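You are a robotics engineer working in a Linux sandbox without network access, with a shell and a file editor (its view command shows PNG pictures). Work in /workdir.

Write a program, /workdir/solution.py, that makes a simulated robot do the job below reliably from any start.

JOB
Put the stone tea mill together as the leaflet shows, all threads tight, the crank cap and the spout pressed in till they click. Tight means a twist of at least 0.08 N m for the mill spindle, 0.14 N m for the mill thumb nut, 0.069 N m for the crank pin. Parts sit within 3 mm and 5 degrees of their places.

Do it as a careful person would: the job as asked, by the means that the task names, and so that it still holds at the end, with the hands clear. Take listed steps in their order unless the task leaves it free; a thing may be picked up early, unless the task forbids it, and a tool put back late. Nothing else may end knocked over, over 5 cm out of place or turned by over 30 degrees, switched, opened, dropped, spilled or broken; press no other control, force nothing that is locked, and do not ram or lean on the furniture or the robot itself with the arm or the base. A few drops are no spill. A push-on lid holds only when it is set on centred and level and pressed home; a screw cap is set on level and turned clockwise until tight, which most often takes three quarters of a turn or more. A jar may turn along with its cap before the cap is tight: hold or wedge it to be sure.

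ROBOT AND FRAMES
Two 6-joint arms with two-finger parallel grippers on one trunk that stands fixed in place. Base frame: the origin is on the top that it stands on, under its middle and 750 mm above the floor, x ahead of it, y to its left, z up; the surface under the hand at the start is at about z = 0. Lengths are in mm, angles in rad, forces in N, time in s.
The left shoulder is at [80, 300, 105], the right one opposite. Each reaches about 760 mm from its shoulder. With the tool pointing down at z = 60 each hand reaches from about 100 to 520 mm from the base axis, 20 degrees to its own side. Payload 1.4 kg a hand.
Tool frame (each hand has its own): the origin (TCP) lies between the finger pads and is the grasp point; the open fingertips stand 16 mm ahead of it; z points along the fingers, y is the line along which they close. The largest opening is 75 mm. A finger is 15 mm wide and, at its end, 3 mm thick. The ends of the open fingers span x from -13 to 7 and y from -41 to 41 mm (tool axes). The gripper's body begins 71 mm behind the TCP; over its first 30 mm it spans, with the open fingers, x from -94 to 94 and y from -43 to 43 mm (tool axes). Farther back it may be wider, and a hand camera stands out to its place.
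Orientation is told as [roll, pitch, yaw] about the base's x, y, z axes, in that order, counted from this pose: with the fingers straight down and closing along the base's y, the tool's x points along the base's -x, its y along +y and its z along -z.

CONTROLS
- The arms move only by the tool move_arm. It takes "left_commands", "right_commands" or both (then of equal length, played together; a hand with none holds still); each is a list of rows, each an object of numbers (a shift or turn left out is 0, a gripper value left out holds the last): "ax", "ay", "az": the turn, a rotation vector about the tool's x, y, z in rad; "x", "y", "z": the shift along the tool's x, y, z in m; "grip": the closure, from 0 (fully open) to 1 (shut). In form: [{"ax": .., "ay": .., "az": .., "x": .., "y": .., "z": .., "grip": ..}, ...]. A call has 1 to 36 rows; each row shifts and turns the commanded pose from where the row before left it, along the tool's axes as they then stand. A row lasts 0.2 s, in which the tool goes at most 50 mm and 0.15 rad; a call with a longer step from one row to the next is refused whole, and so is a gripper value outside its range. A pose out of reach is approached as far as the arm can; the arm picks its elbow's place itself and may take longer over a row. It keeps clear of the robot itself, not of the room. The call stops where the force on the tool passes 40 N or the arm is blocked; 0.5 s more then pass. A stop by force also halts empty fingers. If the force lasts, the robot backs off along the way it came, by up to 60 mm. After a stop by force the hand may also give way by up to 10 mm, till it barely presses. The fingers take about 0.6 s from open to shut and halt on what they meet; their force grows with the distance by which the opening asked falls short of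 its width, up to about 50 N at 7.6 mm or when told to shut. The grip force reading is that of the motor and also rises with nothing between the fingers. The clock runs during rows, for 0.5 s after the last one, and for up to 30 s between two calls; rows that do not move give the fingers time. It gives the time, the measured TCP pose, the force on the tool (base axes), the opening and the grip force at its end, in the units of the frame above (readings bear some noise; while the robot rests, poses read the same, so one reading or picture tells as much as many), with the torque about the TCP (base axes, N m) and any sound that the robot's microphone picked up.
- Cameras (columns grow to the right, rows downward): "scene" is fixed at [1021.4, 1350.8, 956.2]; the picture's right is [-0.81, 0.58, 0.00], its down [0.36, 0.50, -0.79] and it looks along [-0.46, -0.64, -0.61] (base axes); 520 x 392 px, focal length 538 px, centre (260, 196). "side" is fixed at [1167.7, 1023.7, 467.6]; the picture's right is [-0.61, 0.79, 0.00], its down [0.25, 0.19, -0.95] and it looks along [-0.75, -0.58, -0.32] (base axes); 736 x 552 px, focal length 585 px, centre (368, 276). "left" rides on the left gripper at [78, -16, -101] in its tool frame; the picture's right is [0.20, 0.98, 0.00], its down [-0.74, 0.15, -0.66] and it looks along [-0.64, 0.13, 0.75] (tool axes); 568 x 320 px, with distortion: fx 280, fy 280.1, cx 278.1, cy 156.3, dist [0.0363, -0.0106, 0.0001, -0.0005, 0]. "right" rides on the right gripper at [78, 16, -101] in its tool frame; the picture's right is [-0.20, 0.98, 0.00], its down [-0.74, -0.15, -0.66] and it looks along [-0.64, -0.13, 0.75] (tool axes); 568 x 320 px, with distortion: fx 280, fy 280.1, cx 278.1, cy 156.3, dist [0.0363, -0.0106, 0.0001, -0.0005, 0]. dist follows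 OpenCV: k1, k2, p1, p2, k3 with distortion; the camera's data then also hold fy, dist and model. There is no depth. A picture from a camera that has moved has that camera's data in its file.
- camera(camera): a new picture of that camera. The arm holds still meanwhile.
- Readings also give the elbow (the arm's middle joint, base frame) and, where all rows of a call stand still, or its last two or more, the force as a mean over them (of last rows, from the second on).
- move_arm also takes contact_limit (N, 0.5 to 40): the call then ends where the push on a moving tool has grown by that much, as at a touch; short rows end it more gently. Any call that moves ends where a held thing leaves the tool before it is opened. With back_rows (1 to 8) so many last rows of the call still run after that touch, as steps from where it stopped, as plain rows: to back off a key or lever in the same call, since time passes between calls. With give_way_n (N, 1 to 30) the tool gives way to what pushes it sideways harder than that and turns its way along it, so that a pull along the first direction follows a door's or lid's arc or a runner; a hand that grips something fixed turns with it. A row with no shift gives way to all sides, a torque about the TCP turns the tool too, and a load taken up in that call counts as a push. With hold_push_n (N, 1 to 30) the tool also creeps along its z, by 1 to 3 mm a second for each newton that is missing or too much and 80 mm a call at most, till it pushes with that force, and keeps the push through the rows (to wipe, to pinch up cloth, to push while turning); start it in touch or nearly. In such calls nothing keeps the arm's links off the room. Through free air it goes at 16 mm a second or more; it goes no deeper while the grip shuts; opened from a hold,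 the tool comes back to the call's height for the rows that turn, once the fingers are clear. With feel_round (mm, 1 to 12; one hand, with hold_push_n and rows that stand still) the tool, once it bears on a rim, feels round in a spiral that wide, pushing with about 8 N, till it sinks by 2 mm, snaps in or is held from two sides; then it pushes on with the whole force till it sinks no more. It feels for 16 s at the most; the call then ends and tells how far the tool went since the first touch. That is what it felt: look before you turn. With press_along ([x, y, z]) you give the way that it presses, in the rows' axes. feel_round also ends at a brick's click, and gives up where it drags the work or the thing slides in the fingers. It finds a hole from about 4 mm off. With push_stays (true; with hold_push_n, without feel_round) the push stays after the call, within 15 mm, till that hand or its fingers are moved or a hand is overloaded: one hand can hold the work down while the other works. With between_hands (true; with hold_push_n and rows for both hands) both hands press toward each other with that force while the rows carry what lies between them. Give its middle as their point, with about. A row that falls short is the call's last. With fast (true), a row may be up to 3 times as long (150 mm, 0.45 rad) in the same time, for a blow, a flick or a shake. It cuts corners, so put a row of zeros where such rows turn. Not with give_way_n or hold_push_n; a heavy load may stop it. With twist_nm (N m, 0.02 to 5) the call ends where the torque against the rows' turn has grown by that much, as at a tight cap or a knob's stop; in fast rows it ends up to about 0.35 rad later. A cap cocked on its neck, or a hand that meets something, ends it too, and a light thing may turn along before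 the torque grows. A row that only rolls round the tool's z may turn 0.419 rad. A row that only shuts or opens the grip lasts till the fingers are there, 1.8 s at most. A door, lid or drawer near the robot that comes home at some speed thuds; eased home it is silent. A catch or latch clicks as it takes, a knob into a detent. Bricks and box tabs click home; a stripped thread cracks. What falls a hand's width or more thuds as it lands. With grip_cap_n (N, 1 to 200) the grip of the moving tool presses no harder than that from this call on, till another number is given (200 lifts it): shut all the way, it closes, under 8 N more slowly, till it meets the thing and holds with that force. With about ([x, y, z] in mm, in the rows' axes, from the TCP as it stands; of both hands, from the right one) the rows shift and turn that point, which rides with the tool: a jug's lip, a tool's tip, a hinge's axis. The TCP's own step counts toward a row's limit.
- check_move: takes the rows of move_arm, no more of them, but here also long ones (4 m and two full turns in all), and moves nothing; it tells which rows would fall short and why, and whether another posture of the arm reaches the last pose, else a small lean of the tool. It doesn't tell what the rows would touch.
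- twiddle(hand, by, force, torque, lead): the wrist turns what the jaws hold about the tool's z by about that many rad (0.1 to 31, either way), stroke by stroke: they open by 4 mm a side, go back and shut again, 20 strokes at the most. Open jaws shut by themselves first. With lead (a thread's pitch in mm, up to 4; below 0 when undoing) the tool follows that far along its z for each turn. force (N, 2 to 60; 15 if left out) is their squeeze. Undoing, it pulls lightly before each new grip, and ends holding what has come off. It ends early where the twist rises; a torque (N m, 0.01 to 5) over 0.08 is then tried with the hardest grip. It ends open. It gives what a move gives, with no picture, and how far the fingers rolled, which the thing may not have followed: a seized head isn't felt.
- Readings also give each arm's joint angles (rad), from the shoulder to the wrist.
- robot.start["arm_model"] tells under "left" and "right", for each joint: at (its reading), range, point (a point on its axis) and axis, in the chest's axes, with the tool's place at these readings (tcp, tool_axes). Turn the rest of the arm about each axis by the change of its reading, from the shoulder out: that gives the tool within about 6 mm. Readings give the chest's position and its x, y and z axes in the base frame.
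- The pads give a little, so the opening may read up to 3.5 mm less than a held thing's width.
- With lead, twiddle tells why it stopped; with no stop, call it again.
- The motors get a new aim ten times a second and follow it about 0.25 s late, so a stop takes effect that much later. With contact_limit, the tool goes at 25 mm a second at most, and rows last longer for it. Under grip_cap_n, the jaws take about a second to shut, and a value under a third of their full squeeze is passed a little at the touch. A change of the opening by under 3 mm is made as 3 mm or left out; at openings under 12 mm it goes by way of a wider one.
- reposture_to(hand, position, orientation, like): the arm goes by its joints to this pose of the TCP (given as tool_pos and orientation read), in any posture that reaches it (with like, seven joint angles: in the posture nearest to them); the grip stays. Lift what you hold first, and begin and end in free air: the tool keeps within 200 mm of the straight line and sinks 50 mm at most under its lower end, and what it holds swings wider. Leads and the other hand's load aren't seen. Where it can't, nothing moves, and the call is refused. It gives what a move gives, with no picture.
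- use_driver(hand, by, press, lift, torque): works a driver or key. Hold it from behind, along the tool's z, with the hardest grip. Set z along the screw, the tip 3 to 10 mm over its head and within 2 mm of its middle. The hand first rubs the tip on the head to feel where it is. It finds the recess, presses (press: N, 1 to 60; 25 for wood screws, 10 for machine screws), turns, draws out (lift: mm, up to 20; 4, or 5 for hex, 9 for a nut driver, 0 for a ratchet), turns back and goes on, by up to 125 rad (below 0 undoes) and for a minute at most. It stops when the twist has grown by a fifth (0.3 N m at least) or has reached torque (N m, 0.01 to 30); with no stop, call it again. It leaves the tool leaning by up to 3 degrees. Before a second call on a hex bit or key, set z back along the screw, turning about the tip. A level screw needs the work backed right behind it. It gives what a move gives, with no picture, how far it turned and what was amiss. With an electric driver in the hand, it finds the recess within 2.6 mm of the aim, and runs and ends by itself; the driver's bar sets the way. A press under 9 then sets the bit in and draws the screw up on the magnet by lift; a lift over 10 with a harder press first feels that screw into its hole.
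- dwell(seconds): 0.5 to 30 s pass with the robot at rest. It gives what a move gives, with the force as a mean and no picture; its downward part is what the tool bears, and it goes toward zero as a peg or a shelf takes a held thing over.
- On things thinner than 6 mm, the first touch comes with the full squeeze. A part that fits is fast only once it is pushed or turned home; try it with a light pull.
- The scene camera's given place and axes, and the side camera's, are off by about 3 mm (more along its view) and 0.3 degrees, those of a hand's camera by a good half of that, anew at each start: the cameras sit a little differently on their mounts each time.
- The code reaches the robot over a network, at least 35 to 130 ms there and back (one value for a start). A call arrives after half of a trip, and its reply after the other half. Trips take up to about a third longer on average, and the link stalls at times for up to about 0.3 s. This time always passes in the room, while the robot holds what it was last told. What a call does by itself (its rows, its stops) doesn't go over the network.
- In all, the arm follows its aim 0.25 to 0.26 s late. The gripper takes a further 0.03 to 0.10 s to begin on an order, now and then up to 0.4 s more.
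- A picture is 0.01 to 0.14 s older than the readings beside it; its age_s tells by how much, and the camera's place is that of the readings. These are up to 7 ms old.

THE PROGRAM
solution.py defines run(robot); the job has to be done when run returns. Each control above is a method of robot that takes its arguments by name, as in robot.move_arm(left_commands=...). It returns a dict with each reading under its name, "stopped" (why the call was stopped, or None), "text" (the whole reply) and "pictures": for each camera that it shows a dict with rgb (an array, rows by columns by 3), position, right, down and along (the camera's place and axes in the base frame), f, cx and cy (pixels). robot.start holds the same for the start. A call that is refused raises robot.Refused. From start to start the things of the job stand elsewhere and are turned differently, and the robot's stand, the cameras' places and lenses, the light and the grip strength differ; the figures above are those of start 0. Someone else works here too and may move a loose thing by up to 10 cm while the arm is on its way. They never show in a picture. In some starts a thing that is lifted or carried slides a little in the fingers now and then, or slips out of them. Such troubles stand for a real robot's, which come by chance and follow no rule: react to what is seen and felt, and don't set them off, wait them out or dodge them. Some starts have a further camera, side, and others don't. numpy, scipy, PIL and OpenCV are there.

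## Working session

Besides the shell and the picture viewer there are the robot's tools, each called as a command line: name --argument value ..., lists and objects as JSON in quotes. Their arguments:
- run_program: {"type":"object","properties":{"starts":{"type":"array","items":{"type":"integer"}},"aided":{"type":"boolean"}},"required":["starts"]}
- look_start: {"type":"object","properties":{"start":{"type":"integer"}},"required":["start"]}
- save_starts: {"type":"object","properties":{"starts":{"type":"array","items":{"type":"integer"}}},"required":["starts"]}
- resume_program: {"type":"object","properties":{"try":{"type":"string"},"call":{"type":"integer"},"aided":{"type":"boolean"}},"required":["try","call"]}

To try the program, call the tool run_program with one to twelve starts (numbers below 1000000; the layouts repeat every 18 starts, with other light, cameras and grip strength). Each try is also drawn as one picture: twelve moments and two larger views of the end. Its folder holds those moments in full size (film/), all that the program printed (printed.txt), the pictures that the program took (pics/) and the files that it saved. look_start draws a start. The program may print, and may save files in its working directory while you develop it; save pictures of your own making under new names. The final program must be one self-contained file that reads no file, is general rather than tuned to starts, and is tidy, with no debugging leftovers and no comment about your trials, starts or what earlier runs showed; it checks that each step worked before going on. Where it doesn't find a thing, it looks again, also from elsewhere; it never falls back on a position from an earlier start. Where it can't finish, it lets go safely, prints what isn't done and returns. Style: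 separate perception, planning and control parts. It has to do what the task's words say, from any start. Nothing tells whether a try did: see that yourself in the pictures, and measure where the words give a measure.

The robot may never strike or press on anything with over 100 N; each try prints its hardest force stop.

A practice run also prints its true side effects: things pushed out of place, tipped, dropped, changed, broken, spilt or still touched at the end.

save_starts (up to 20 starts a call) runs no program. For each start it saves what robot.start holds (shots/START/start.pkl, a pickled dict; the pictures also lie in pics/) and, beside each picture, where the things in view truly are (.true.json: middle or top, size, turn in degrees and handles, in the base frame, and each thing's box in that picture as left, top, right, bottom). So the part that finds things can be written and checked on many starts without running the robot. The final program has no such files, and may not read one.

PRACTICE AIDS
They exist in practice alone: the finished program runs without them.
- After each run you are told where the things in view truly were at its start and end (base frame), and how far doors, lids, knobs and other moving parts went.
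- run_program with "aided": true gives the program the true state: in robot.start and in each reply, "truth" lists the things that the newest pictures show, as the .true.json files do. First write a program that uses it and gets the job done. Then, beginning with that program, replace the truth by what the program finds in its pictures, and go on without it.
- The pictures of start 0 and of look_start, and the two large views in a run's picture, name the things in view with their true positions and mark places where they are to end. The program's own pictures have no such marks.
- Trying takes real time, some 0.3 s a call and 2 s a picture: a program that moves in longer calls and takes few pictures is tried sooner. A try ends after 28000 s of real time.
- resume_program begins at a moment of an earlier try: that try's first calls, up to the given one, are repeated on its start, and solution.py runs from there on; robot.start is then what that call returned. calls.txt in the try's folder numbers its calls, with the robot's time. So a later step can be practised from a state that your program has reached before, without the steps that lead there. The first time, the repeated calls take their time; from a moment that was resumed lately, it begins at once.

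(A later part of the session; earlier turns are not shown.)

run_program --starts '[108,109,110,111,112,113,114,115,116,117,118,119]' --aided true

```text
start 108: the program ran to its end; ended at 1292 s after 414 calls; force stops 0; side effects: none; picture: runs/033_start108/film.png
truly, at the start (base frame, mm): mill base middle [278.0, 500.0, 55.0], turned 89.0 degrees; brass sleeve middle [271.0, 318.0, 30.0], turned 93.0 degrees; runner stone middle [468.0, 688.0, 23.0], turned -112.0 degrees; crank grip middle [339.0, 321.0, 32.0], turned 93.0 degrees; copper hopper middle [117.0, 558.0, 25.0], turned 119.0 degrees; hopper lid middle [203.0, 826.0, 17.0], turned 74.0 degrees; powder bowl middle [517.0, 156.0, 17.0], turned 88.0 degrees; powder sieve middle [415.0, 155.0, 9.0], turned 69.0 degrees; mill spindle middle [275.0, 250.0, 40.0], turned 93.0 degrees; mill thumb nut middle [410.0, 256.0, 18.0], turned 93.0 degrees; crank pin middle [343.0, 253.0, 43.0], turned 93.0 degrees; crank cap middle [407.0, 324.0, 18.0], turned 93.0 degrees; bamboo spout middle [462.0, 421.0, 9.0], turned 103.0 degrees; paper cup middle [388.0, -293.0, 73.0], turned 101.0 degrees; peg board middle [341.0, 287.0, 10.0], turned 93.0 degrees; paper cup middle [397.0, -53.0, 73.0], turned 102.0 degrees
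truly, at the end (base frame, mm): mill base middle [278.0, 500.0, 55.0], turned 89.0 degrees; brass sleeve middle [272.0, 320.0, 30.0], turned 92.0 degrees; runner stone middle [468.0, 688.0, 23.0], turned -112.0 degrees; crank grip middle [340.0, 323.0, 32.0], turned 92.0 degrees; copper hopper middle [117.0, 558.0, 25.0], turned 119.0 degrees; hopper lid middle [203.0, 826.0, 17.0], turned 74.0 degrees; powder bowl middle [517.0, 156.0, 17.0], turned 88.0 degrees; powder sieve middle [415.0, 155.0, 9.0], turned 69.0 degrees; mill spindle middle [230.0, 698.0, 30.0], turned -158.0 degrees; mill thumb nut middle [288.0, 401.0, 86.0], turned 133.0 degrees; crank pin middle [161.0, 697.0, 33.0], turned -15.0 degrees; crank cap middle [347.0, 141.0, 8.0], turned 4.0 degrees; bamboo spout middle [462.0, 421.0, 9.0], turned 103.0 degrees; paper cup middle [388.0, -293.0, 73.0], turned 101.0 degrees; peg board middle [341.0, 289.0, 10.0], turned 92.0 degrees; paper cup middle [397.0, -53.0, 73.0], turned 102.0 degrees
SURVEY t 71.0
TROUBLE mill thumb nut | the mill thumb nut isn't where it was | call 33 in inner.bring.pick.reach_for.look
DROPPED mill thumb nut row 12 call 53
TROUBLE mill thumb nut | dropped | call 53 in inner.bring
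TROUBLE mill thumb nut | the mill thumb nut isn't to be found | call 121 in inner
TROUBLE mill thumb nut | the mill thumb nut isn't to be found | call 218 in inner
FAILED nut the mill thumb nut isn't to be found
END nut call 219 ([288.0, 401.0, 86.0], 133.0) est (461,398,8) tilt 0 trust 0
DROPPED mill spindle row 5 call 252
TROUBLE mill spindle | dropped | call 252 in inner.bring
END spindle call 279 ([230.0, 698.0, 30.0], -158.0) est (225,697,30) tilt 0 trust 2
DROPPED crank cap row 6 call 295
TROUBLE crank cap | dropped | call 295 in inner.bring
TROUBLE crank cap | the crank cap lies otherwise than planned | call 306 in inner.bring.pick.reach_for.approach
TROUBLE crank cap | the crank cap lies otherwise than planned | call 311 in inner.bring.pick.reach_for.approach
TROUBLE crank cap | the crank cap lies otherwise than planned | call 315 in inner.bring.pick.reach_for.approach
TROUBLE crank cap | the crank cap lies otherwise than planned | call 319 in inner.bring.pick.reach_for.approach
TROUBLE crank cap | the crank cap lies otherwise than planned | call 324 in inner.bring.pick.reach_for.approach
TROUBLE crank cap | the crank cap lies otherwise than planned | call 347 in inner.bring.pick.reach_for.approach
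FAILED cap the crank cap lies otherwise than planned
END cap call 348 ([347.0, 141.0, 8.0], 4.0) est (332,143,12) tilt 34 trust 2
DROPPED crank pin row 1 call 365
TROUBLE crank pin | dropped | call 365 in inner.bring
END pin call 412 ([161.0, 697.0, 33.0], -15.0) est (156,696,33) tilt 0 trust 2

start 109: the program ran to its end; ended at 785 s after 420 calls; force stops 0; side effects: none; picture: runs/033_start109/film.png
truly, at the start (base frame, mm): mill base middle [315.0, -73.0, 55.0], turned -93.0 degrees; brass sleeve middle [320.0, 112.0, 30.0], turned -89.0 degrees; runner stone middle [229.0, -313.0, 23.0], turned 96.0 degrees; crank grip middle [252.0, 111.0, 32.0], turned -89.0 degrees; copper hopper middle [506.0, -213.0, 25.0], turned -112.0 degrees; hopper lid middle [441.0, -339.0, 17.0], turned -107.0 degrees; powder bowl middle [75.0, 122.0, 17.0], turned -107.0 degrees; powder sieve middle [169.0, 262.0, 9.0], turned -106.0 degrees; mill spindle middle [319.0, 180.0, 40.0], turned -89.0 degrees; mill thumb nut middle [183.0, 177.0, 18.0], turned -89.0 degrees; crank pin middle [251.0, 179.0, 43.0], turned -89.0 degrees; crank cap middle [184.0, 109.0, 18.0], turned -89.0 degrees; bamboo spout middle [178.0, -129.0, 9.0], turned -115.0 degrees; peg board middle [251.0, 145.0, 10.0], turned -89.0 degrees; paper cup middle [203.0, 453.0, 73.0], turned -78.0 degrees; leaflet middle [665.0, -126.0, 133.0], turned -89.0 degrees
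truly, at the end (base frame, mm): mill base middle [315.0, -73.0, 55.0], turned -93.0 degrees; brass sleeve middle [192.0, 31.0, 20.0], turned -44.0 degrees; runner stone middle [229.0, -313.0, 23.0], turned 96.0 degrees; crank grip middle [405.0, 100.0, 22.0], turned -128.0 degrees; copper hopper middle [506.0, -213.0, 25.0], turned -112.0 degrees; hopper lid middle [399.0, -286.0, 17.0], turned -93.0 degrees; powder bowl middle [75.0, 122.0, 17.0], turned -107.0 degrees; powder sieve middle [169.0, 262.0, 9.0], turned -106.0 degrees; mill spindle middle [436.0, 169.0, 30.0], turned -9.0 degrees; mill thumb nut middle [193.0, -41.0, 8.0], turned -124.0 degrees; crank pin middle [251.0, 178.0, 43.0], turned -89.0 degrees; crank cap middle [438.0, -109.0, 8.0], turned -135.0 degrees; bamboo spout middle [157.0, -110.0, 9.0], turned 90.0 degrees; paper cup middle [203.0, 453.0, 73.0], turned -78.0 degrees; paper cup middle [212.0, 692.0, 73.0], turned -80.0 degrees; peg board middle [251.0, 145.0, 10.0], turned -89.0 degrees
SURVEY t 75.1
DROPPED crank grip row 2 call 44
TROUBLE crank grip | dropped | call 44 in inner.bring
END grip call 78 ([405.0, 100.0, 22.0], -128.0) est (404,100,22) tilt 0 trust 2
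DROPPED mill thumb nut row 6 call 96
TROUBLE mill thumb nut | dropped | call 96 in inner.bring
TROUBLE mill thumb nut | the mill thumb nut isn't where it was | call 111 in inner.bring.pick.reach_for.look
END nut call 139 ([193.0, -41.0, 8.0], -124.0) est (191,-40,8) tilt 0 trust 2
DROPPED brass sleeve row 0 call 155
TROUBLE brass sleeve | dropped | call 155 in inner.bring
END sleeve call 181 ([192.0, 31.0, 20.0], -44.0) est (192,33,20) tilt 0 trust 2
DROPPED crank cap row 4 call 199
TROUBLE crank cap | dropped | call 199 in inner.bring
END cap call 229 ([438.0, -109.0, 8.0], -135.0) est (437,-109,8) tilt 0 trust 2
DROPPED bamboo spout row 3 call 265
TROUBLE bamboo spout | dropped | call 265 in inner.bring
END spout call 293 ([157.0, -110.0, 9.0], 90.0) est (155,-110,9) tilt 0 trust 2
DROPPED mill spindle row 4 call 311
TROUBLE mill spindle | dropped | call 311 in inner.bring
END spindle call 375 ([436.0, 169.0, 30.0], -9.0) est (437,170,30) tilt 0 trust 2
DROPPED hopper lid row 9 call 391
TROUBLE hopper lid | dropped | call 391 in inner.bring
END lid call 418 ([399.0, -286.0, 17.0], -93.0) est (398,-287,17) tilt 0 trust 2

start 110: the program ran to its end; ended at 1813 s after 381 calls; force stops 0; side effects: none; picture: runs/033_start110/film.png
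truly, at the start (base frame, mm): mill base middle [257.0, -131.0, 55.0], turned -89.0 degrees; brass sleeve middle [262.0, 50.0, 30.0], turned -93.0 degrees; runner stone middle [170.0, -370.0, 23.0], turned 89.0 degrees; crank grip middle [194.0, 54.0, 32.0], turned -93.0 degrees; copper hopper middle [357.0, -342.0, 25.0], turned -74.0 degrees; hopper lid middle [352.0, -463.0, 17.0], turned -58.0 degrees; powder bowl middle [21.0, 138.0, 17.0], turned -127.0 degrees; powder sieve middle [182.0, 249.0, 9.0], turned -115.0 degrees; mill spindle middle [266.0, 118.0, 40.0], turned -93.0 degrees; mill thumb nut middle [130.0, 125.0, 18.0], turned -93.0 degrees; crank pin middle [198.0, 122.0, 43.0], turned -93.0 degrees; crank cap middle [127.0, 57.0, 18.0], turned -93.0 degrees; bamboo spout middle [58.0, -122.0, 9.0], turned -112.0 degrees; paper cup middle [153.0, 403.0, 73.0], turned -78.0 degrees; leaflet middle [578.0, -85.0, 133.0], turned -90.0 degrees; peg board middle [196.0, 88.0, 10.0], turned -93.0 degrees
truly, at the end (base frame, mm): mill base middle [257.0, -131.0, 55.0], turned -89.0 degrees; brass sleeve middle [262.0, 50.0, 30.0], turned -93.0 degrees; runner stone middle [170.0, -370.0, 23.0], turned 89.0 degrees; crank grip middle [194.0, 53.0, 32.0], turned -93.0 degrees; copper hopper middle [357.0, -342.0, 25.0], turned -74.0 degrees; hopper lid middle [408.0, -72.0, 17.0], turned 6.0 degrees; powder bowl middle [21.0, 138.0, 17.0], turned -127.0 degrees; powder sieve middle [182.0, 249.0, 9.0], turned -115.0 degrees; mill spindle middle [237.0, -37.0, 79.0], turned -74.0 degrees; mill thumb nut middle [409.0, -143.0, 8.0], turned -163.0 degrees; crank pin middle [198.0, 121.0, 43.0], turned -93.0 degrees; crank cap middle [126.0, 57.0,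 18.0], turned -93.0 degrees; bamboo spout middle [58.0, -122.0, 9.0], turned -112.0 degrees; paper cup middle [153.0, 403.0, 73.0], turned -78.0 degrees; paper cup middle [162.0, 642.0, 73.0], turned -80.0 degrees
SURVEY t 124.8
DROPPED mill spindle row 12 call 66
TROUBLE mill spindle | dropped | call 66 in inner.bring
TROUBLE mill spindle | the mill spindle isn't to be found | call 121 in inner
TROUBLE mill spindle | the mill spindle isn't to be found | call 226 in inner
FAILED spindle the mill spindle isn't to be found
END spindle call 227 ([237.0, -37.0, 79.0], -74.0) est (286,-29,82) tilt 90 trust 0
TROUBLE hopper lid | the right arm stopped in row 2 (right hand): the held thing left the tool; the commanded pose is now the measu | call 283 in inner.bring.pick.lift.go
DROPPED hopper lid row 4 call 306
TROUBLE hopper lid | dropped | call 306 in inner.bring
END lid call 336 ([408.0, -72.0, 17.0], 6.0) est (401,-72,17) tilt 0 trust 2
DROPPED mill thumb nut row 0 call 352
TROUBLE mill thumb nut | dropped | call 352 in inner.bring
END nut call 379 ([409.0, -143.0, 8.0], -163.0) est (401,-145,8) tilt 0 trust 2

start 111: the program ran to its end; ended at 935 s after 422 calls; force stops 0; side effects: none; picture: runs/033_start111/film.png
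truly, at the start (base frame, mm): mill base middle [279.0, 495.0, 55.0], turned 89.0 degrees; brass sleeve middle [275.0, 304.0, 30.0], turned 92.0 degrees; runner stone middle [425.0, 747.0, 23.0], turned -117.0 degrees; crank grip middle [343.0, 306.0, 32.0], turned 92.0 degrees; copper hopper middle [131.0, 655.0, 25.0], turned 101.0 degrees; hopper lid middle [167.0, 811.0, 17.0], turned 109.0 degrees; powder bowl middle [471.0, 155.0, 17.0], turned 85.0 degrees; powder sieve middle [318.0, 122.0, 9.0], turned 120.0 degrees; mill spindle middle [277.0, 236.0, 40.0], turned 92.0 degrees; mill thumb nut middle [413.0, 239.0, 18.0], turned 92.0 degrees; crank pin middle [345.0, 238.0, 43.0], turned 92.0 degrees; crank cap middle [411.0, 307.0, 18.0], turned 92.0 degrees; bamboo spout middle [430.0, 470.0, 9.0], turned 69.0 degrees; paper cup middle [391.0, -294.0, 73.0], turned 96.0 degrees; peg board middle [344.0, 272.0, 10.0], turned 92.0 degrees; paper cup middle [397.0, -53.0, 73.0], turned 102.0 degrees
truly, at the end (base frame, mm): mill base middle [279.0, 495.0, 55.0], turned 89.0 degrees; brass sleeve middle [275.0, 307.0, 33.0], turned 95.0 degrees; runner stone middle [425.0, 747.0, 23.0], turned -117.0 degrees; crank grip middle [158.0, 25.0, 12.0], turned -1.0 degrees; copper hopper middle [131.0, 655.0, 25.0], turned 101.0 degrees; hopper lid middle [167.0, 811.0, 17.0], turned 109.0 degrees; powder bowl middle [471.0, 155.0, 17.0], turned 85.0 degrees; powder sieve middle [318.0, 122.0, 9.0], turned 120.0 degrees; mill spindle middle [276.0, 236.0, 40.0], turned 91.0 degrees; mill thumb nut middle [405.0, 521.0, 8.0], turned -151.0 degrees; crank pin middle [231.0, 692.0, 33.0], turned 61.0 degrees; crank cap middle [353.0, 356.0, 10.0], turned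 23.0 degrees; bamboo spout middle [442.0, 450.0, 9.0], turned 30.0 degrees; paper cup middle [391.0, -294.0, 73.0], turned 96.0 degrees; peg board middle [343.0, 272.0, 10.0], turned 92.0 degrees; paper cup middle [397.0, -53.0, 73.0], turned 102.0 degrees
ach
TROUBLE crank grip | the crank grip lies otherwise than planned | call 209 in inner.bring.pick.reach_for.approach
TROUBLE crank grip | the crank grip lies otherwise than planned | call 216 in inner.bring.pick.reach_for.approach
TROUBLE crank grip | the crank grip lies otherwise than planned | call 223 in inner.bring.pick.reach_for.approach
TROUBLE crank grip | the crank grip lies otherwise than planned | call 229 in inner.bring.pick.reach_for.approach
FAILED grip the crank grip lies otherwise than planned
END grip call 230 ([158.0, 25.0, 12.0], -1.0) est (149,26,12) tilt 90 trust 2
DROPPED mill thumb nut row 6 call 246
TROUBLE mill thumb nut | dropped | call 246 in inner.bring
END nut call 273 ([405.0, 521.0, 8.0], -151.0) est (400,520,8) tilt 0 trust 2
DROPPED brass sleeve row 3 call 289
TROUBLE brass sleeve | dropped | call 289 in inner.bring
TROUBLE brass sleeve | the brass sleeve isn't where it was | call 300 in inner.bring.pick.reach_for.look
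TROUBLE brass sleeve | the brass sleeve isn't where it was | call 314 in inner.bring.pick.reach_for.look
TROUBLE brass sleeve | the brass sleeve isn't where it was | call 324 in inner.bring.pick.reach_for.look
TROUBLE brass sleeve | the brass sleeve isn't where it was | call 334 in inner.bring.pick.reach_for.look
TROUBLE brass sleeve | the brass sleeve isn't where it was | call 347 in inner.bring.pick.reach_for.look
TROUBLE brass sleeve | the brass sleeve isn't where it was | call 358 in inner.bring.pick.reach_for.look
FAILED sleeve the brass sleeve isn't where it was
END sleeve call 359 ([275.0, 307.0, 33.0], 95.0) est (268,312,30) tilt 0 trust 0
TROUBLE crank cap | the crank cap isn't where it was | call 365 in inner.bring.pick.reach_for.look
TROUBLE crank cap | the crank cap lies otherwise than planned | call 378 in inner.bring.pick.reach_for.approach
TROUBLE crank cap | the crank cap lies otherwise than planned | call 383 in inner.bring.pick.reach_for.approach
TROUBLE crank cap | the crank cap lies otherwise than planned | call 387 in inner.bring.pick.reach_for.approach
DROPPED crank cap row 7 call 403
TROUBLE crank cap | dropped | call 403 in inner.bring
TROUBLE crank cap | the crank cap lies otherwise than planned | call 414 in inner.bring.pick.reach_for.approach
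TROUBLE crank cap | the crank cap lies otherwise than planned | call 419 in inner.bring.pick.reach_for.approach
FAILED cap the crank cap lies otherwise than planned
END cap call 420 ([353.0, 356.0, 10.0], 23.0) est (343,360,10) tilt 90 trust 2

start 112: the program ran to its end; ended at 663 s after 417 calls; force stops 0; side effects: none; picture: runs/033_start112/film.png
truly, at the start (base frame, mm): mill base middle [278.0, 576.0, 55.0], turned 89.0 degrees; brass sleeve middle [277.0, 404.0, 30.0], turned 89.0 degrees; runner stone middle [379.0, 850.0, 23.0], turned -106.0 degrees; crank grip middle [345.0, 403.0, 32.0], turned 89.0 degrees; copper hopper middle [136.0, 787.0, 25.0], turned 53.0 degrees; hopper lid middle [147.0, 906.0, 17.0], turned 101.0 degrees; powder bowl middle [447.0, 238.0, 17.0], turned 116.0 degrees; powder sieve middle [335.0, 254.0, 9.0], turned 89.0 degrees; mill spindle middle [275.0, 336.0, 40.0], turned 89.0 degrees; mill thumb nut middle [411.0, 334.0, 18.0], turned 89.0 degrees; crank pin middle [343.0, 335.0, 43.0], turned 89.0 degrees; crank cap middle [413.0, 402.0, 18.0], turned 89.0 degrees; bamboo spout middle [444.0, 541.0, 9.0], turned 110.0 degrees; paper cup middle [388.0, -192.0, 73.0], turned 100.0 degrees; peg board middle [344.0, 369.0, 10.0], turned 89.0 degrees; paper cup middle [397.0, 47.0, 73.0], turned 102.0 degrees
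truly, at the end (base frame, mm): mill base middle [278.0, 576.0, 55.0], turned 89.0 degrees; brass sleeve middle [276.0, 405.0, 30.0], turned 89.0 degrees; runner stone middle [379.0, 850.0, 23.0], turned -106.0 degrees; crank grip middle [344.0, 403.0, 32.0], turned 89.0 degrees; copper hopper middle [136.0, 787.0, 25.0], turned 53.0 degrees; hopper lid middle [366.0, 167.0, 17.0], turned 39.0 degrees; powder bowl middle [447.0, 238.0, 17.0], turned 116.0 degrees; powder sieve middle [335.0, 254.0, 9.0], turned 89.0 degrees; mill spindle middle [437.0, 485.0, 30.0], turned 121.0 degrees; mill thumb nut middle [152.0, 485.0, 8.0], turned -175.0 degrees; crank pin middle [222.0, 132.0, 33.0], turned 16.0 degrees; crank cap middle [398.0, 554.0, 8.0], turned 132.0 degrees; bamboo spout middle [223.0, 240.0, 9.0], turned -60.0 degrees; peg board middle [343.0, 369.0, 10.0], turned 89.0 degrees; paper cup middle [388.0, -192.0, 73.0], turned 100.0 degrees; paper cup middle [397.0, 47.0, 73.0], turned 102.0 degrees
SURVEY t 63.7
DROPPED crank cap row 6 call 36
TROUBLE crank cap | dropped | call 36 in inner.bring
END cap call 63 ([154.0, 554.0, 8.0], 89.0) est (156,555,8) tilt 0 trust 2
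DROPPED bamboo spout row 6 call 80
TROUBLE bamboo spout | dropped | call 80 in inner.bring
END spout call 108 ([223.0, 240.0, 9.0], -60.0) est (226,241,9) tilt 0 trust 2
DROPPED mill spindle row 3 call 124
TROUBLE mill spindle | dropped | call 124 in inner.bring
END spindle call 151 ([436.0, 484.0, 30.0], 121.0) est (439,486,30) tilt 0 trust 2
DROPPED hopper lid row 0 call 169
TROUBLE hopper lid | dropped | call 169 in inner.bring
END lid call 199 ([366.0, 167.0, 17.0], 39.0) est (369,169,17) tilt 0 trust 2
DROPPED mill thumb nut row 8 call 215
TROUBLE mill thumb nut | dropped | call 215 in inner.bring
END nut call 243 ([152.0, 485.0, 8.0], -175.0) est (156,485,8) tilt 0 trust 2
DROPPED mill spindle row 2 call 259
TROUBLE mill spindle | dropped | call 259 in inner.bring
END spindle call 286 ([437.0, 485.0, 30.0], 121.0) est (440,487,30) tilt 0 trust 2
DROPPED crank cap row 1 call 302
TROUBLE crank cap | dropped | call 302 in inner.bring
END cap call 331 ([398.0, 554.0, 8.0], 132.0) est (401,556,8) tilt 0 trust 2
DROPPED crank pin row 0 call 347
TROUBLE crank pin | dropped | call 347 in inner.bring
END pin call 415 ([222.0, 132.0, 33.0], 16.0) est (225,134,33) tilt 0 trust 2

start 113: the program ran to its end; ended at 2672 s after 487 calls; force stops 0; side effects: none; picture: runs/033_start113/film.png
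truly, at the start (base frame, mm): mill base middle [281.0, 568.0, 55.0], turned 94.0 degrees; brass sleeve middle [270.0, 389.0, 30.0], turned 90.0 degrees; runner stone middle [375.0, 833.0, 23.0], turned -112.0 degrees; crank grip middle [338.0, 389.0, 32.0], turned 90.0 degrees; copper hopper middle [102.0, 700.0, 25.0], turned 117.0 degrees; hopper lid middle [193.0, 828.0, 17.0], turned 102.0 degrees; powder bowl middle [402.0, 239.0, 17.0], turned 110.0 degrees; powder sieve middle [316.0, 202.0, 9.0], turned 82.0 degrees; mill spindle middle [270.0, 321.0, 40.0], turned 90.0 degrees; mill thumb nut middle [406.0, 321.0, 18.0], turned 90.0 degrees; crank pin middle [338.0, 321.0, 43.0], turned 90.0 degrees; crank cap middle [406.0, 389.0, 18.0], turned 90.0 degrees; bamboo spout middle [470.0, 546.0, 9.0], turned 76.0 degrees; paper cup middle [388.0, -192.0, 73.0], turned 100.0 degrees; peg board middle [338.0, 355.0, 10.0], turned 90.0 degrees; paper cup middle [397.0, 47.0, 73.0], turned 102.0 degrees
truly, at the end (base frame, mm): mill base middle [281.0, 568.0, 55.0], turned 94.0 degrees; brass sleeve middle [270.0, 392.0, 30.0], turned 93.0 degrees; runner stone middle [375.0, 833.0, 23.0], turned -112.0 degrees; crank grip middle [337.0, 395.0, 32.0], turned 93.0 degrees; copper hopper middle [102.0, 700.0, 25.0], turned 117.0 degrees; hopper lid middle [193.0, 828.0, 17.0], turned 102.0 degrees; powder bowl middle [402.0, 239.0, 17.0], turned 111.0 degrees; powder sieve middle [316.0, 202.0, 9.0], turned 82.0 degrees; mill spindle middle [157.0, 448.0, 30.0], turned 100.0 degrees; mill thumb nut middle [407.0, 327.0, 18.0], turned 91.0 degrees; crank pin middle [229.0, 203.0, 33.0], turned 64.0 degrees; crank cap middle [158.0, 519.0, 8.0], turned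 61.0 degrees; bamboo spout middle [487.0, 905.0, 9.0], turned 75.0 degrees; peg board middle [338.0, 360.0, 10.0], turned 92.0 degrees; paper cup middle [388.0, -192.0, 73.0], turned 100.0 degrees; paper cup middle [397.0, 47.0, 73.0], turned 102.0 degrees
SURVEY t 49.2
DROPPED mill spindle row 6 call 34
TROUBLE mill spindle | dropped | call 34 in inner.bring
END spindle call 61 ([157.0, 448.0, 30.0], 100.0) est (154,450,30) tilt 0 trust 2
DROPPED crank cap row 1 call 78
TROUBLE crank cap | dropped | call 78 in inner.bring
END cap call 105 ([158.0, 519.0, 8.0], 61.0) est (155,520,8) tilt 0 trust 2
DROPPED crank pin row 6 call 121
TROUBLE crank pin | dropped | call 121 in inner.bring
END pin call 148 ([229.0, 203.0, 33.0], 64.0) est (226,204,33) tilt 0 trust 2
DROPPED bamboo spout row 15 call 183
TROUBLE bamboo spout | dropped | call 183 in inner.bring
TROUBLE bamboo spout | the fingers missed the bamboo spout | call 201 in inner.bring.pick
TROUBLE bamboo spout | the bamboo spout lies otherwise than planned | call 224 in inner.bring.pick.reach_for.approach
TROUBLE bamboo spout | the bamboo spout isn't where it was | call 228 in inner.bring.pick.reach_for.look
TROUBLE bamboo spout | no arm can bring the bamboo spout to its place | call 319 in inner.bring.transfer
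TROUBLE bamboo spout | no arm can bring the bamboo spout to its place | call 400 in inner.bring.transfer
TROUBLE bamboo spout | no arm can bring the bamboo spout to its place | call 485 in inner.bring.transfer
FAILED spout no arm can bring the bamboo spout to its place
END spout call 485 ([487.0, 905.0, 9.0], 75.0) est (485,905,9) tilt 0 trust 1

start 114: the program ran to its end; ended at 988 s after 416 calls; force stops 0; side effects: none; picture: runs/033_start114/film.png
truly, at the start (base frame, mm): mill base middle [304.0, 593.0, 55.0], turned 92.0 degrees; brass sleeve middle [286.0, 411.0, 30.0], turned 84.0 degrees; runner stone middle [461.0, 833.0, 23.0], turned -69.0 degrees; crank grip middle [354.0, 404.0, 32.0], turned 84.0 degrees; copper hopper middle [91.0, 676.0, 25.0], turned 54.0 degrees; hopper lid middle [169.0, 817.0, 17.0], turned 93.0 degrees; powder bowl middle [430.0, 214.0, 17.0], turned 99.0 degrees; powder sieve middle [318.0, 237.0, 9.0], turned 88.0 degrees; mill spindle middle [279.0, 344.0, 40.0], turned 84.0 degrees; mill thumb nut middle [414.0, 330.0, 18.0], turned 84.0 degrees; crank pin middle [347.0, 337.0, 43.0], turned 84.0 degrees; crank cap middle [421.0, 397.0, 18.0], turned 84.0 degrees; bamboo spout middle [448.0, 583.0, 9.0], turned 126.0 degrees; paper cup middle [388.0, -192.0, 73.0], turned 100.0 degrees; peg board middle [350.0, 370.0, 10.0], turned 84.0 degrees; paper cup middle [397.0, 47.0, 73.0], turned 102.0 degrees
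truly, at the end (base frame, mm): mill base middle [304.0, 593.0, 55.0], turned 92.0 degrees; brass sleeve middle [230.0, 200.0, 11.0], turned 33.0 degrees; runner stone middle [461.0, 833.0, 23.0], turned -69.0 degrees; crank grip middle [352.0, 405.0, 32.0], turned 86.0 degrees; copper hopper middle [91.0, 676.0, 25.0], turned 54.0 degrees; hopper lid middle [169.0, 817.0, 17.0], turned 93.0 degrees; powder bowl middle [430.0, 214.0, 17.0], turned 99.0 degrees; powder sieve middle [318.0, 237.0, 9.0], turned 88.0 degrees; mill spindle middle [156.0, 448.0, 30.0], turned -65.0 degrees; mill thumb nut middle [437.0, 485.0, 8.0], turned 95.0 degrees; crank pin middle [346.0, 337.0, 43.0], turned 85.0 degrees; crank cap middle [514.0, 411.0, 8.0], turned -146.0 degrees; bamboo spout middle [158.0, 555.0, 9.0], turned -104.0 degrees; peg board middle [349.0, 371.0, 10.0], turned 85.0 degrees; paper cup middle [388.0, -192.0, 73.0], turned 100.0 degrees; paper cup middle [397.0, 47.0, 73.0], turned 102.0 degrees
UBLE mill thumb nut | dropped | call 74 in inner.bring
END nut call 120 ([437.0, 485.0, 8.0], 95.0) est (436,486,8) tilt 0 trust 2
DROPPED brass sleeve row 1 call 136
TROUBLE brass sleeve | dropped | call 136 in inner.bring
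TROUBLE brass sleeve | something is in the left hand's way | call 155 in inner.bring.pick.reach_for.settle
TROUBLE brass sleeve | the brass sleeve lies otherwise than planned | call 185 in inner.bring.pick.reach_for.approach
TROUBLE brass sleeve | the brass sleeve lies otherwise than planned | call 194 in inner.bring.pick.reach_for.approach
TROUBLE brass sleeve | the brass sleeve lies otherwise than planned | call 201 in inner.bring.pick.reach_for.approach
TROUBLE brass sleeve | the brass sleeve lies otherwise than planned | call 208 in inner.bring.pick.reach_for.approach
TROUBLE brass sleeve | the brass sleeve lies otherwise than planned | call 216 in inner.bring.pick.reach_for.approach
FAILED sleeve the brass sleeve lies otherwise than planned
END sleeve call 217 ([231.0, 204.0, 11.0], 30.0) est (228,205,11) tilt 90 trust 2
TROUBLE crank cap | the crank cap isn't where it was | call 222 in inner.bring.pick.reach_for.look
TROUBLE crank cap | the crank cap lies otherwise than planned | call 229 in inner.bring.pick.reach_for.approach
TROUBLE crank cap | the crank cap lies otherwise than planned | call 233 in inner.bring.pick.reach_for.approach
TROUBLE crank cap | the crank cap lies otherwise than planned | call 237 in inner.bring.pick.reach_for.approach
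TROUBLE crank cap | the crank cap lies otherwise than planned | call 241 in inner.bring.pick.reach_for.approach
TROUBLE crank cap | the crank cap lies otherwise than planned | call 245 in inner.bring.pick.reach_for.approach
TROUBLE crank cap | the fingers missed the crank cap | call 256 in inner.bring.pick
FAILED cap the fingers missed the crank cap
END cap call 258 ([514.0, 411.0, 8.0], -146.0) est (483,402,9) tilt 90 trust 1
DROPPED bamboo spout row 7 call 278
TROUBLE bamboo spout | dropped | call 278 in inner.bring
END spout call 307 ([158.0, 555.0, 9.0], -104.0) est (157,557,9) tilt 0 trust 2
DROPPED mill spindle row 4 call 323
TROUBLE mill spindle | dropped | call 323 in inner.bring
TROUBLE mill spindle | the mill spindle lies otherwise than planned | call 380 in inner.bring.pick.reach_for.approach
TROUBLE mill spindle | the mill spindle isn't where it was | call 384 in inner.bring.pick.reach_for.look
END spindle call 414 ([156.0, 448.0, 30.0], -65.0) est (155,451,30) tilt 0 trust 2

start 115: the program ran to its end; ended at 777 s after 459 calls; force stops 0; side effects: none; picture: runs/033_start115/film.png
truly, at the start (base frame, mm): mill base middle [299.0, -403.0, 55.0], turned -93.0 degrees; brass sleeve middle [330.0, -189.0, 30.0], turned -90.0 degrees; runner stone middle [246.0, -647.0, 23.0], turned 88.0 degrees; crank grip middle [262.0, -189.0, 32.0], turned -90.0 degrees; copper hopper middle [503.0, -525.0, 25.0], turned -76.0 degrees; hopper lid middle [445.0, -619.0, 17.0], turned -124.0 degrees; powder bowl middle [199.0, -43.0, 17.0], turned -92.0 degrees; powder sieve middle [281.0, -29.0, 9.0], turned -95.0 degrees; mill spindle middle [330.0, -121.0, 40.0], turned -90.0 degrees; mill thumb nut middle [194.0, -121.0, 18.0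], turned -90.0 degrees; crank pin middle [262.0, -121.0, 43.0], turned -90.0 degrees; crank cap middle [194.0, -189.0, 18.0], turned -90.0 degrees; bamboo spout middle [152.0, -475.0, 9.0], turned -64.0 degrees; paper cup middle [212.0, 392.0, 73.0], turned -80.0 degrees; peg board middle [262.0, -155.0, 10.0], turned -90.0 degrees; paper cup middle [203.0, 153.0, 73.0], turned -78.0 degrees
truly, at the end (base frame, mm): mill base middle [299.0, -403.0, 55.0], turned -93.0 degrees; brass sleeve middle [397.0, -177.0, 20.0], turned 62.0 degrees; runner stone middle [246.0, -647.0, 23.0], turned 88.0 degrees; crank grip middle [368.0, -37.0, 22.0], turned -104.0 degrees; copper hopper middle [503.0, -525.0, 25.0], turned -76.0 degrees; hopper lid middle [439.0, -423.0, 17.0], turned -168.0 degrees; powder bowl middle [199.0, -43.0, 17.0], turned -92.0 degrees; powder sieve middle [281.0, -29.0, 9.0], turned -95.0 degrees; mill spindle middle [438.0, -213.0, 30.0], turned -129.0 degrees; mill thumb nut middle [436.0, -319.0, 8.0], turned 165.0 degrees; crank pin middle [438.0, -142.0, 33.0], turned -119.0 degrees; crank cap middle [440.0, -497.0, 8.0], turned -75.0 degrees; bamboo spout middle [157.0, -461.0, 9.0], turned -90.0 degrees; paper cup middle [212.0, 392.0, 73.0], turned -80.0 degrees; paper cup middle [203.0, 153.0, 73.0], turned -78.0 degrees; peg board middle [258.0, -156.0, 10.0], turned -91.0 degrees
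SURVEY t 54.8
DROPPED hopper lid row 1 call 35
TROUBLE hopper lid | dropped | call 35 in inner.bring
END lid call 64 ([439.0, -423.0, 17.0], -168.0) est (438,-424,17) tilt 0 trust 2
DROPPED mill thumb nut row 4 call 80
TROUBLE mill thumb nut | dropped | call 80 in inner.bring
END nut call 107 ([440.0, -320.0, 8.0], 165.0) est (438,-321,8) tilt 0 trust 2
DROPPED mill spindle row 1 call 123
TROUBLE mill spindle | dropped | call 123 in inner.bring
END spindle call 150 ([438.0, -213.0, 30.0], -129.0) est (438,-215,30) tilt 0 trust 2
DROPPED crank cap row 0 call 166
TROUBLE crank cap | dropped | call 166 in inner.bring
END cap call 193 ([440.0, -497.0, 8.0], -75.0) est (438,-498,8) tilt 0 trust 2
DROPPED crank pin row 7 call 211
TROUBLE crank pin | dropped | call 211 in inner.bring
END pin call 239 ([437.0, -144.0, 33.0], -110.0) est (437,-145,33) tilt 0 trust 2
DROPPED bamboo spout row 3 call 255
TROUBLE bamboo spout | dropped | call 255 in inner.bring
END spout call 282 ([157.0, -461.0, 9.0], -90.0) est (156,-461,9) tilt 0 trust 2
DROPPED crank grip row 1 call 298
TROUBLE crank grip | dropped | call 298 in inner.bring
END grip call 325 ([368.0, -37.0, 22.0], -104.0) est (367,-37,22) tilt 0 trust 2
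DROPPED mill thumb nut row 1 call 341
TROUBLE mill thumb nut | dropped | call 341 in inner.bring
END nut call 368 ([436.0, -319.0, 8.0], 165.0) est (435,-319,9) tilt 0 trust 2
DROPPED brass sleeve row 0 call 384
TROUBLE brass sleeve | dropped | call 384 in inner.bring
END sleeve call 457 ([397.0, -177.0, 20.0], 62.0) est (400,-180,20) tilt 0 trust 2

start 116: the program ran to its end; ended at 856 s after 423 calls; force stops 0; side effects: none; picture: runs/033_start116/film.png
truly, at the start (base frame, mm): mill base middle [296.0, -142.0, 55.0], turned -92.0 degrees; brass sleeve middle [317.0, 33.0, 30.0], turned -98.0 degrees; runner stone middle [197.0, -396.0, 23.0], turned 100.0 degrees; crank grip middle [250.0, 43.0, 32.0], turned -98.0 degrees; copper hopper middle [475.0, -289.0, 25.0], turned -106.0 degrees; hopper lid middle [420.0, -382.0, 17.0], turned -96.0 degrees; powder bowl middle [194.0, 248.0, 17.0], turned -67.0 degrees; powder sieve middle [282.0, 205.0, 9.0], turned -90.0 degrees; mill spindle middle [327.0, 101.0, 40.0], turned -98.0 degrees; mill thumb nut middle [192.0, 120.0, 18.0], turned -98.0 degrees; crank pin middle [260.0, 110.0, 43.0], turned -98.0 degrees; crank cap middle [183.0, 53.0, 18.0], turned -98.0 degrees; bamboo spout middle [157.0, -222.0, 9.0], turned -67.0 degrees; paper cup middle [203.0, 403.0, 73.0], turned -78.0 degrees; peg board middle [255.0, 77.0, 10.0], turned -98.0 degrees; leaflet middle [703.0, -127.0, 133.0], turned -88.0 degrees
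truly, at the end (base frame, mm): 
SURVEY t 117.3
TROUBLE bamboo spout | the right arm has no clear way | call 52 in inner.bring.pick.reach_for.travel
TROUBLE bamboo spout | the right arm has no clear way | call 58 in inner.bring.pick.reach_for.travel
TROUBLE bamboo spout | the right arm has no clear way | call 64 in inner.bring.pick.reach_for.travel
TROUBLE bamboo spout | the left arm has no clear way | call 72 in inner.bring.pick.reach_for.travel
DROPPED bamboo spout row 4 call 109
TROUBLE bamboo spout | dropped | call 109 in inner.bring
END spout call 136 ([154.0, -113.0, 9.0], 90.0) est (155,-110,9) tilt 0 trust 2
DROPPED crank grip row 9 call 152
TROUBLE crank grip | dropped | call 152 in inner.bring
END grip call 202 ([434.0, -112.0, 22.0], -150.0) est (435,-111,22) tilt 0 trust 2
DROPPED mill thumb nut row 4 call 218
TROUBLE mill thumb nut | dropped | call 218 in inner.bring
END nut call 247 ([434.0, -182.0, 8.0], -165.0) est (436,-180,8) tilt 0 trust 2
DROPPED brass sleeve row 4 call 265
TROUBLE brass sleeve | dropped | call 265 in inner.bring
TROUBLE brass sleeve | the brass sleeve isn't where it was | call 279 in inner.bring.pick.reach_for.look
END sleeve call 332 ([400.0, 59.0, 20.0], -121.0) est (402,61,20) tilt 0 trust 2
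DROPPED crank cap row 7 call 348
TROUBLE crank cap | dropped | call 348 in inner.bring
TROUBLE crank cap | the left arm has no clear way | call 361 in inner.bring.pick.reach_for.travel
TROUBLE crank cap | the left arm has no clear way | call 367 in inner.bring.pick.reach_for.travel
TROUBLE crank cap | the left arm has no clear way | call 373 in inner.bring.pick.reach_for.travel
TROUBLE crank cap | the left arm has no clear way | call 379 in inner.bring.pick.reach_for.travel
TROUBLE crank cap | the left arm has no clear way | call 385 in inner.bring.pick.reach_for.travel
TROUBLE crank cap | the left arm is at the end of its reach | call 392 in inner.bring.pick.reach_for.approach.go
TROUBLE crank cap | the left arm has no clear way | call 399 in inner.bring.pick.reach_for.travel
TROUBLE crank cap | the left arm has no clear way | call 405 in inner.bring.pick.reach_for.travel
TROUBLE crank cap | the crank cap lies otherwise than planned | call 411 in inner.bring.pick.reach_for.approach
TROUBLE crank cap | the left arm has no clear way | call 420 in inner.bring.pick.reach_for.travel
FAILED cap the left arm has no clear way
END cap call 421 ([182.0, 53.0, 18.0], -98.0) est (43,46,10) tilt 90 trust 2

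start 117: the program ran to its end; ended at 1009 s after 420 calls; force stops 0; side effects: none; picture: runs/033_start117/film.png
truly, at the start (base frame, mm): mill base middle [308.0, 574.0, 55.0], turned 91.0 degrees; brass sleeve middle [270.0, 389.0, 30.0], turned 90.0 degrees; runner stone middle [432.0, 839.0, 23.0], turned -115.0 degrees; crank grip middle [338.0, 389.0, 32.0], turned 90.0 degrees; copper hopper middle [137.0, 708.0, 25.0], turned 58.0 degrees; hopper lid middle [157.0, 875.0, 17.0], turned 113.0 degrees; powder bowl middle [404.0, 215.0, 17.0], turned 117.0 degrees; powder sieve middle [318.0, 245.0, 9.0], turned 90.0 degrees; mill spindle middle [270.0, 321.0, 40.0], turned 90.0 degrees; mill thumb nut middle [406.0, 321.0, 18.0], turned 90.0 degrees; crank pin middle [338.0, 321.0, 43.0], turned 90.0 degrees; crank cap middle [406.0, 389.0, 18.0], turned 90.0 degrees; bamboo spout middle [445.0, 550.0, 9.0], turned 116.0 degrees; paper cup middle [388.0, -192.0, 73.0], turned 100.0 degrees; peg board middle [338.0, 355.0, 10.0], turned 90.0 degrees; paper cup middle [397.0, 47.0, 73.0], turned 102.0 degrees
truly, at the end (base frame, mm): mill base middle [308.0, 574.0, 55.0], turned 91.0 degrees; brass sleeve middle [270.0, 389.0, 30.0], turned 90.0 degrees; runner stone middle [432.0, 839.0, 23.0], turned -115.0 degrees; crank grip middle [338.0, 389.0, 32.0], turned 90.0 degrees; copper hopper middle [137.0, 708.0, 25.0], turned 58.0 degrees; hopper lid middle [229.0, 230.0, 17.0], turned -5.0 degrees; powder bowl middle [404.0, 215.0, 17.0], turned 117.0 degrees; powder sieve middle [318.0, 245.0, 9.0], turned 90.0 degrees; mill spindle middle [157.0, 441.0, 30.0], turned -164.0 degrees; mill thumb nut middle [438.0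, 477.0, 8.0], turned 166.0 degrees; crank pin middle [338.0, 321.0, 43.0], turned 90.0 degrees; crank cap middle [406.0, 389.0, 18.0], turned 90.0 degrees; bamboo spout middle [157.0, 549.0, 9.0], turned -105.0 degrees; peg board middle [338.0, 355.0, 10.0], turned 90.0 degrees; paper cup middle [388.0, -192.0, 73.0], turned 100.0 degrees; paper cup middle [397.0, 47.0, 73.0], turned 102.0 degrees
SURVEY t 253.8
DROPPED bamboo spout row 5 call 152
TROUBLE bamboo spout | dropped | call 152 in inner.bring
TROUBLE bamboo spout | the bamboo spout isn't where it was | call 184 in inner.bring.pick.reach_for.look
TROUBLE bamboo spout | the bamboo spout isn't where it was | call 197 in inner.bring.pick.reach_for.look
TROUBLE bamboo spout | the bamboo spout lies otherwise than planned | call 205 in inner.bring.pick.reach_for.approach
TROUBLE bamboo spout | the bamboo spout lies otherwise than planned | call 209 in inner.bring.pick.reach_for.approach
TROUBLE bamboo spout | the bamboo spout isn't where it was | call 213 in inner.bring.pick.reach_for.look
END spout call 282 ([157.0, 549.0, 9.0], -105.0) est (155,558,9) tilt 0 trust 2
DROPPED mill spindle row 1 call 298
TROUBLE mill spindle | dropped | call 298 in inner.bring
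END spindle call 328 ([157.0, 441.0, 30.0], -164.0) est (155,452,30) tilt 0 trust 2
DROPPED hopper lid row 5 call 345
TROUBLE hopper lid | dropped | call 345 in inner.bring
END lid call 374 ([229.0, 230.0, 17.0], -5.0) est (227,238,17) tilt 0 trust 2
DROPPED mill thumb nut row 4 call 391
TROUBLE mill thumb nut | dropped | call 391 in inner.bring
END nut call 418 ([438.0, 477.0, 8.0], 166.0) est (436,487,8) tilt 0 trust 2

start 118: the program ran to its end; ended at 1008 s after 389 calls; force stops 0; side effects: none; picture: runs/033_start118/film.png
truly, at the start (base frame, mm): mill base middle [313.0, -133.0, 55.0], turned -89.0 degrees; brass sleeve middle [315.0, 62.0, 30.0], turned -87.0 degrees; runner stone middle [205.0, -365.0, 23.0], turned 90.0 degrees; crank grip middle [247.0, 58.0, 32.0], turned -87.0 degrees; copper hopper middle [454.0, -244.0, 25.0], turned -111.0 degrees; hopper lid middle [488.0, -338.0, 17.0], turned -106.0 degrees; powder bowl middle [199.0, 227.0, 17.0], turned -106.0 degrees; powder sieve middle [282.0, 241.0, 9.0], turned -86.0 degrees; mill spindle middle [311.0, 129.0, 40.0], turned -87.0 degrees; mill thumb nut middle [175.0, 121.0, 18.0], turned -87.0 degrees; crank pin middle [243.0, 125.0, 43.0], turned -87.0 degrees; crank cap middle [180.0, 53.0, 18.0], turned -87.0 degrees; bamboo spout middle [158.0, -219.0, 9.0], turned -64.0 degrees; paper cup middle [203.0, 403.0, 73.0], turned -78.0 degrees; leaflet middle [666.0, -254.0, 133.0], turned -89.0 degrees; peg board middle [245.0, 91.0, 10.0], turned -87.0 degrees
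truly, at the end (base frame, mm): 
SURVEY t 107.7
DROPPED crank cap row 8 call 55
TROUBLE crank cap | dropped | call 55 in inner.bring
TROUBLE crank cap | the crank cap lies otherwise than planned | call 66 in inner.bring.pick.reach_for.approach
TROUBLE crank cap | the crank cap lies otherwise than planned | call 71 in inner.bring.pick.reach_for.approach
TROUBLE crank cap | the left arm is at the end of its reach | call 78 in inner.bring.pick.reach_for.approach.go
TROUBLE crank cap | the crank cap lies otherwise than planned | call 85 in inner.bring.pick.reach_for.approach
TROUBLE crank cap | the crank cap lies otherwise than planned | call 93 in inner.bring.pick.reach_for.approach
TROUBLE crank cap | the crank cap lies otherwise than planned | call 98 in inner.bring.pick.reach_for.approach
TROUBLE crank cap | the crank cap lies otherwise than planned | call 104 in inner.bring.pick.reach_for.approach
FAILED cap the crank cap lies otherwise than planned
END cap call 105 ([219.0, -9.0, 8.0], -94.0) est (219,-7,8) tilt 0 trust 2
DROPPED crank pin row 7 call 122
TROUBLE crank pin | dropped | call 122 in inner.bring
END pin call 152 ([156.0, -78.0, 33.0], -64.0) est (155,-74,33) tilt 0 trust 2
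DROPPED bamboo spout row 5 call 168
TROUBLE bamboo spout | dropped | call 168 in inner.bring
END spout call 195 ([157.0, -147.0, 9.0], 76.0) est (155,-143,9) tilt 0 trust 2
DROPPED crank grip row 4 call 211
TROUBLE crank grip | dropped | call 211 in inner.bring
END grip call 266 ([402.0, 64.0, 22.0], -116.0) est (403,66,22) tilt 0 trust 2
DROPPED mill thumb nut row 0 call 282
TROUBLE mill thumb nut | dropped | call 282 in inner.bring
END nut call 313 ([436.0, -145.0, 8.0], -116.0) est (434,-144,8) tilt 0 trust 2
DROPPED brass sleeve row 7 call 329
TROUBLE brass sleeve | dropped | call 329 in inner.bring
END sleeve call 387 ([401.0, 134.0, 20.0], 132.0) est (400,137,20) tilt 0 trust 2

start 119: the program ran to its end; ended at 843 s after 404 calls; force stops 0; side effects: none; picture: runs/033_start119/film.png
truly, at the start (base frame, mm): mill base middle [304.0, -397.0, 55.0], turned -89.0 degrees; brass sleeve middle [320.0, -187.0, 30.0], turned -88.0 degrees; runner stone middle [212.0, -672.0, 23.0], turned 63.0 degrees; crank grip middle [252.0, -189.0, 32.0], turned -88.0 degrees; copper hopper middle [451.0, -537.0, 25.0], turned -97.0 degrees; hopper lid middle [433.0, -705.0, 17.0], turned -78.0 degrees; powder bowl middle [157.0, -25.0, 17.0], turned -66.0 degrees; powder sieve middle [256.0, -1.0, 9.0], turned -94.0 degrees; mill spindle middle [317.0, -119.0, 40.0], turned -88.0 degrees; mill thumb nut middle [182.0, -124.0, 18.0], turned -88.0 degrees; crank pin middle [250.0, -121.0, 43.0], turned -88.0 degrees; crank cap middle [184.0, -192.0, 18.0], turned -88.0 degrees; bamboo spout middle [184.0, -435.0, 9.0], turned -88.0 degrees; paper cup middle [212.0, 392.0, 73.0], turned -80.0 degrees; peg board middle [251.0, -155.0, 10.0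], turned -88.0 degrees; paper cup middle [203.0, 153.0, 73.0], turned -78.0 degrees
truly, at the end (base frame, mm): mill base middle [304.0, -397.0, 55.0], turned -89.0 degrees; brass sleeve middle [437.0, -352.0, 20.0], turned 29.0 degrees; runner stone middle [212.0, -672.0, 23.0], turned 63.0 degrees; crank grip middle [251.0, -190.0, 32.0], turned -85.0 degrees; copper hopper middle [451.0, -537.0, 25.0], turned -97.0 degrees; hopper lid middle [440.0, -212.0, 17.0], turned -48.0 degrees; powder bowl middle [157.0, -25.0, 17.0], turned -66.0 degrees; powder sieve middle [256.0, -1.0, 9.0], turned -94.0 degrees; mill spindle middle [158.0, -562.0, 30.0], turned -143.0 degrees; mill thumb nut middle [474.0, -318.0, 8.0], turned 126.0 degrees; crank pin middle [249.0, -122.0, 43.0], turned -88.0 degrees; crank cap middle [439.0, -421.0, 8.0], turned 144.0 degrees; bamboo spout middle [157.0, -457.0, 9.0], turned -90.0 degrees; paper cup middle [212.0, 392.0, 73.0], turned -80.0 degrees; paper cup middle [203.0, 153.0, 73.0], turned -78.0 degrees; peg board middle [250.0, -156.0, 10.0], turned -88.0 degrees
SURVEY t 43.2
DROPPED brass sleeve row 8 call 26
TROUBLE brass sleeve | dropped | call 26 in inner.bring
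END sleeve call 94 ([437.0, -352.0, 20.0], 29.0) est (434,-355,20) tilt 0 trust 2
DROPPED crank cap row 10 call 110
TROUBLE crank cap | dropped | call 110 in inner.bring
END cap call 140 ([439.0, -421.0, 8.0], 144.0) est (436,-425,8) tilt 0 trust 2
DROPPED bamboo spout row 2 call 156
TROUBLE bamboo spout | dropped | call 156 in inner.bring
END spout call 183 ([157.0, -457.0, 9.0], -90.0) est (153,-461,9) tilt 0 trust 2
DROPPED mill spindle row 6 call 200
TROUBLE mill spindle | dropped | call 200 in inner.bring
END spindle call 243 ([439.0, -282.0, 30.0], -141.0) est (436,-285,30) tilt 0 trust 2
DROPPED hopper lid row 1 call 259
TROUBLE hopper lid | dropped | call 259 in inner.bring
END lid call 286 ([440.0, -212.0, 17.0], -48.0) est (436,-215,17) tilt 0 trust 2
DROPPED mill thumb nut row 0 call 302
TROUBLE mill thumb nut | dropped | call 302 in inner.bring
END nut call 330 ([474.0, -318.0, 8.0], 126.0) est (469,-320,8) tilt 0 trust 2
DROPPED mill spindle row 0 call 346
TROUBLE mill spindle | dropped | call 346 in inner.bring
TROUBLE mill spindle | the right arm stopped in row 5 (right hand): the held thing left the tool; the commanded pose is now the measu | call 371 in inner.bring.put_down.travel
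END spindle call 402 ([158.0, -562.0, 30.0], -143.0) est (155,-567,30) tilt 0 trust 2
```

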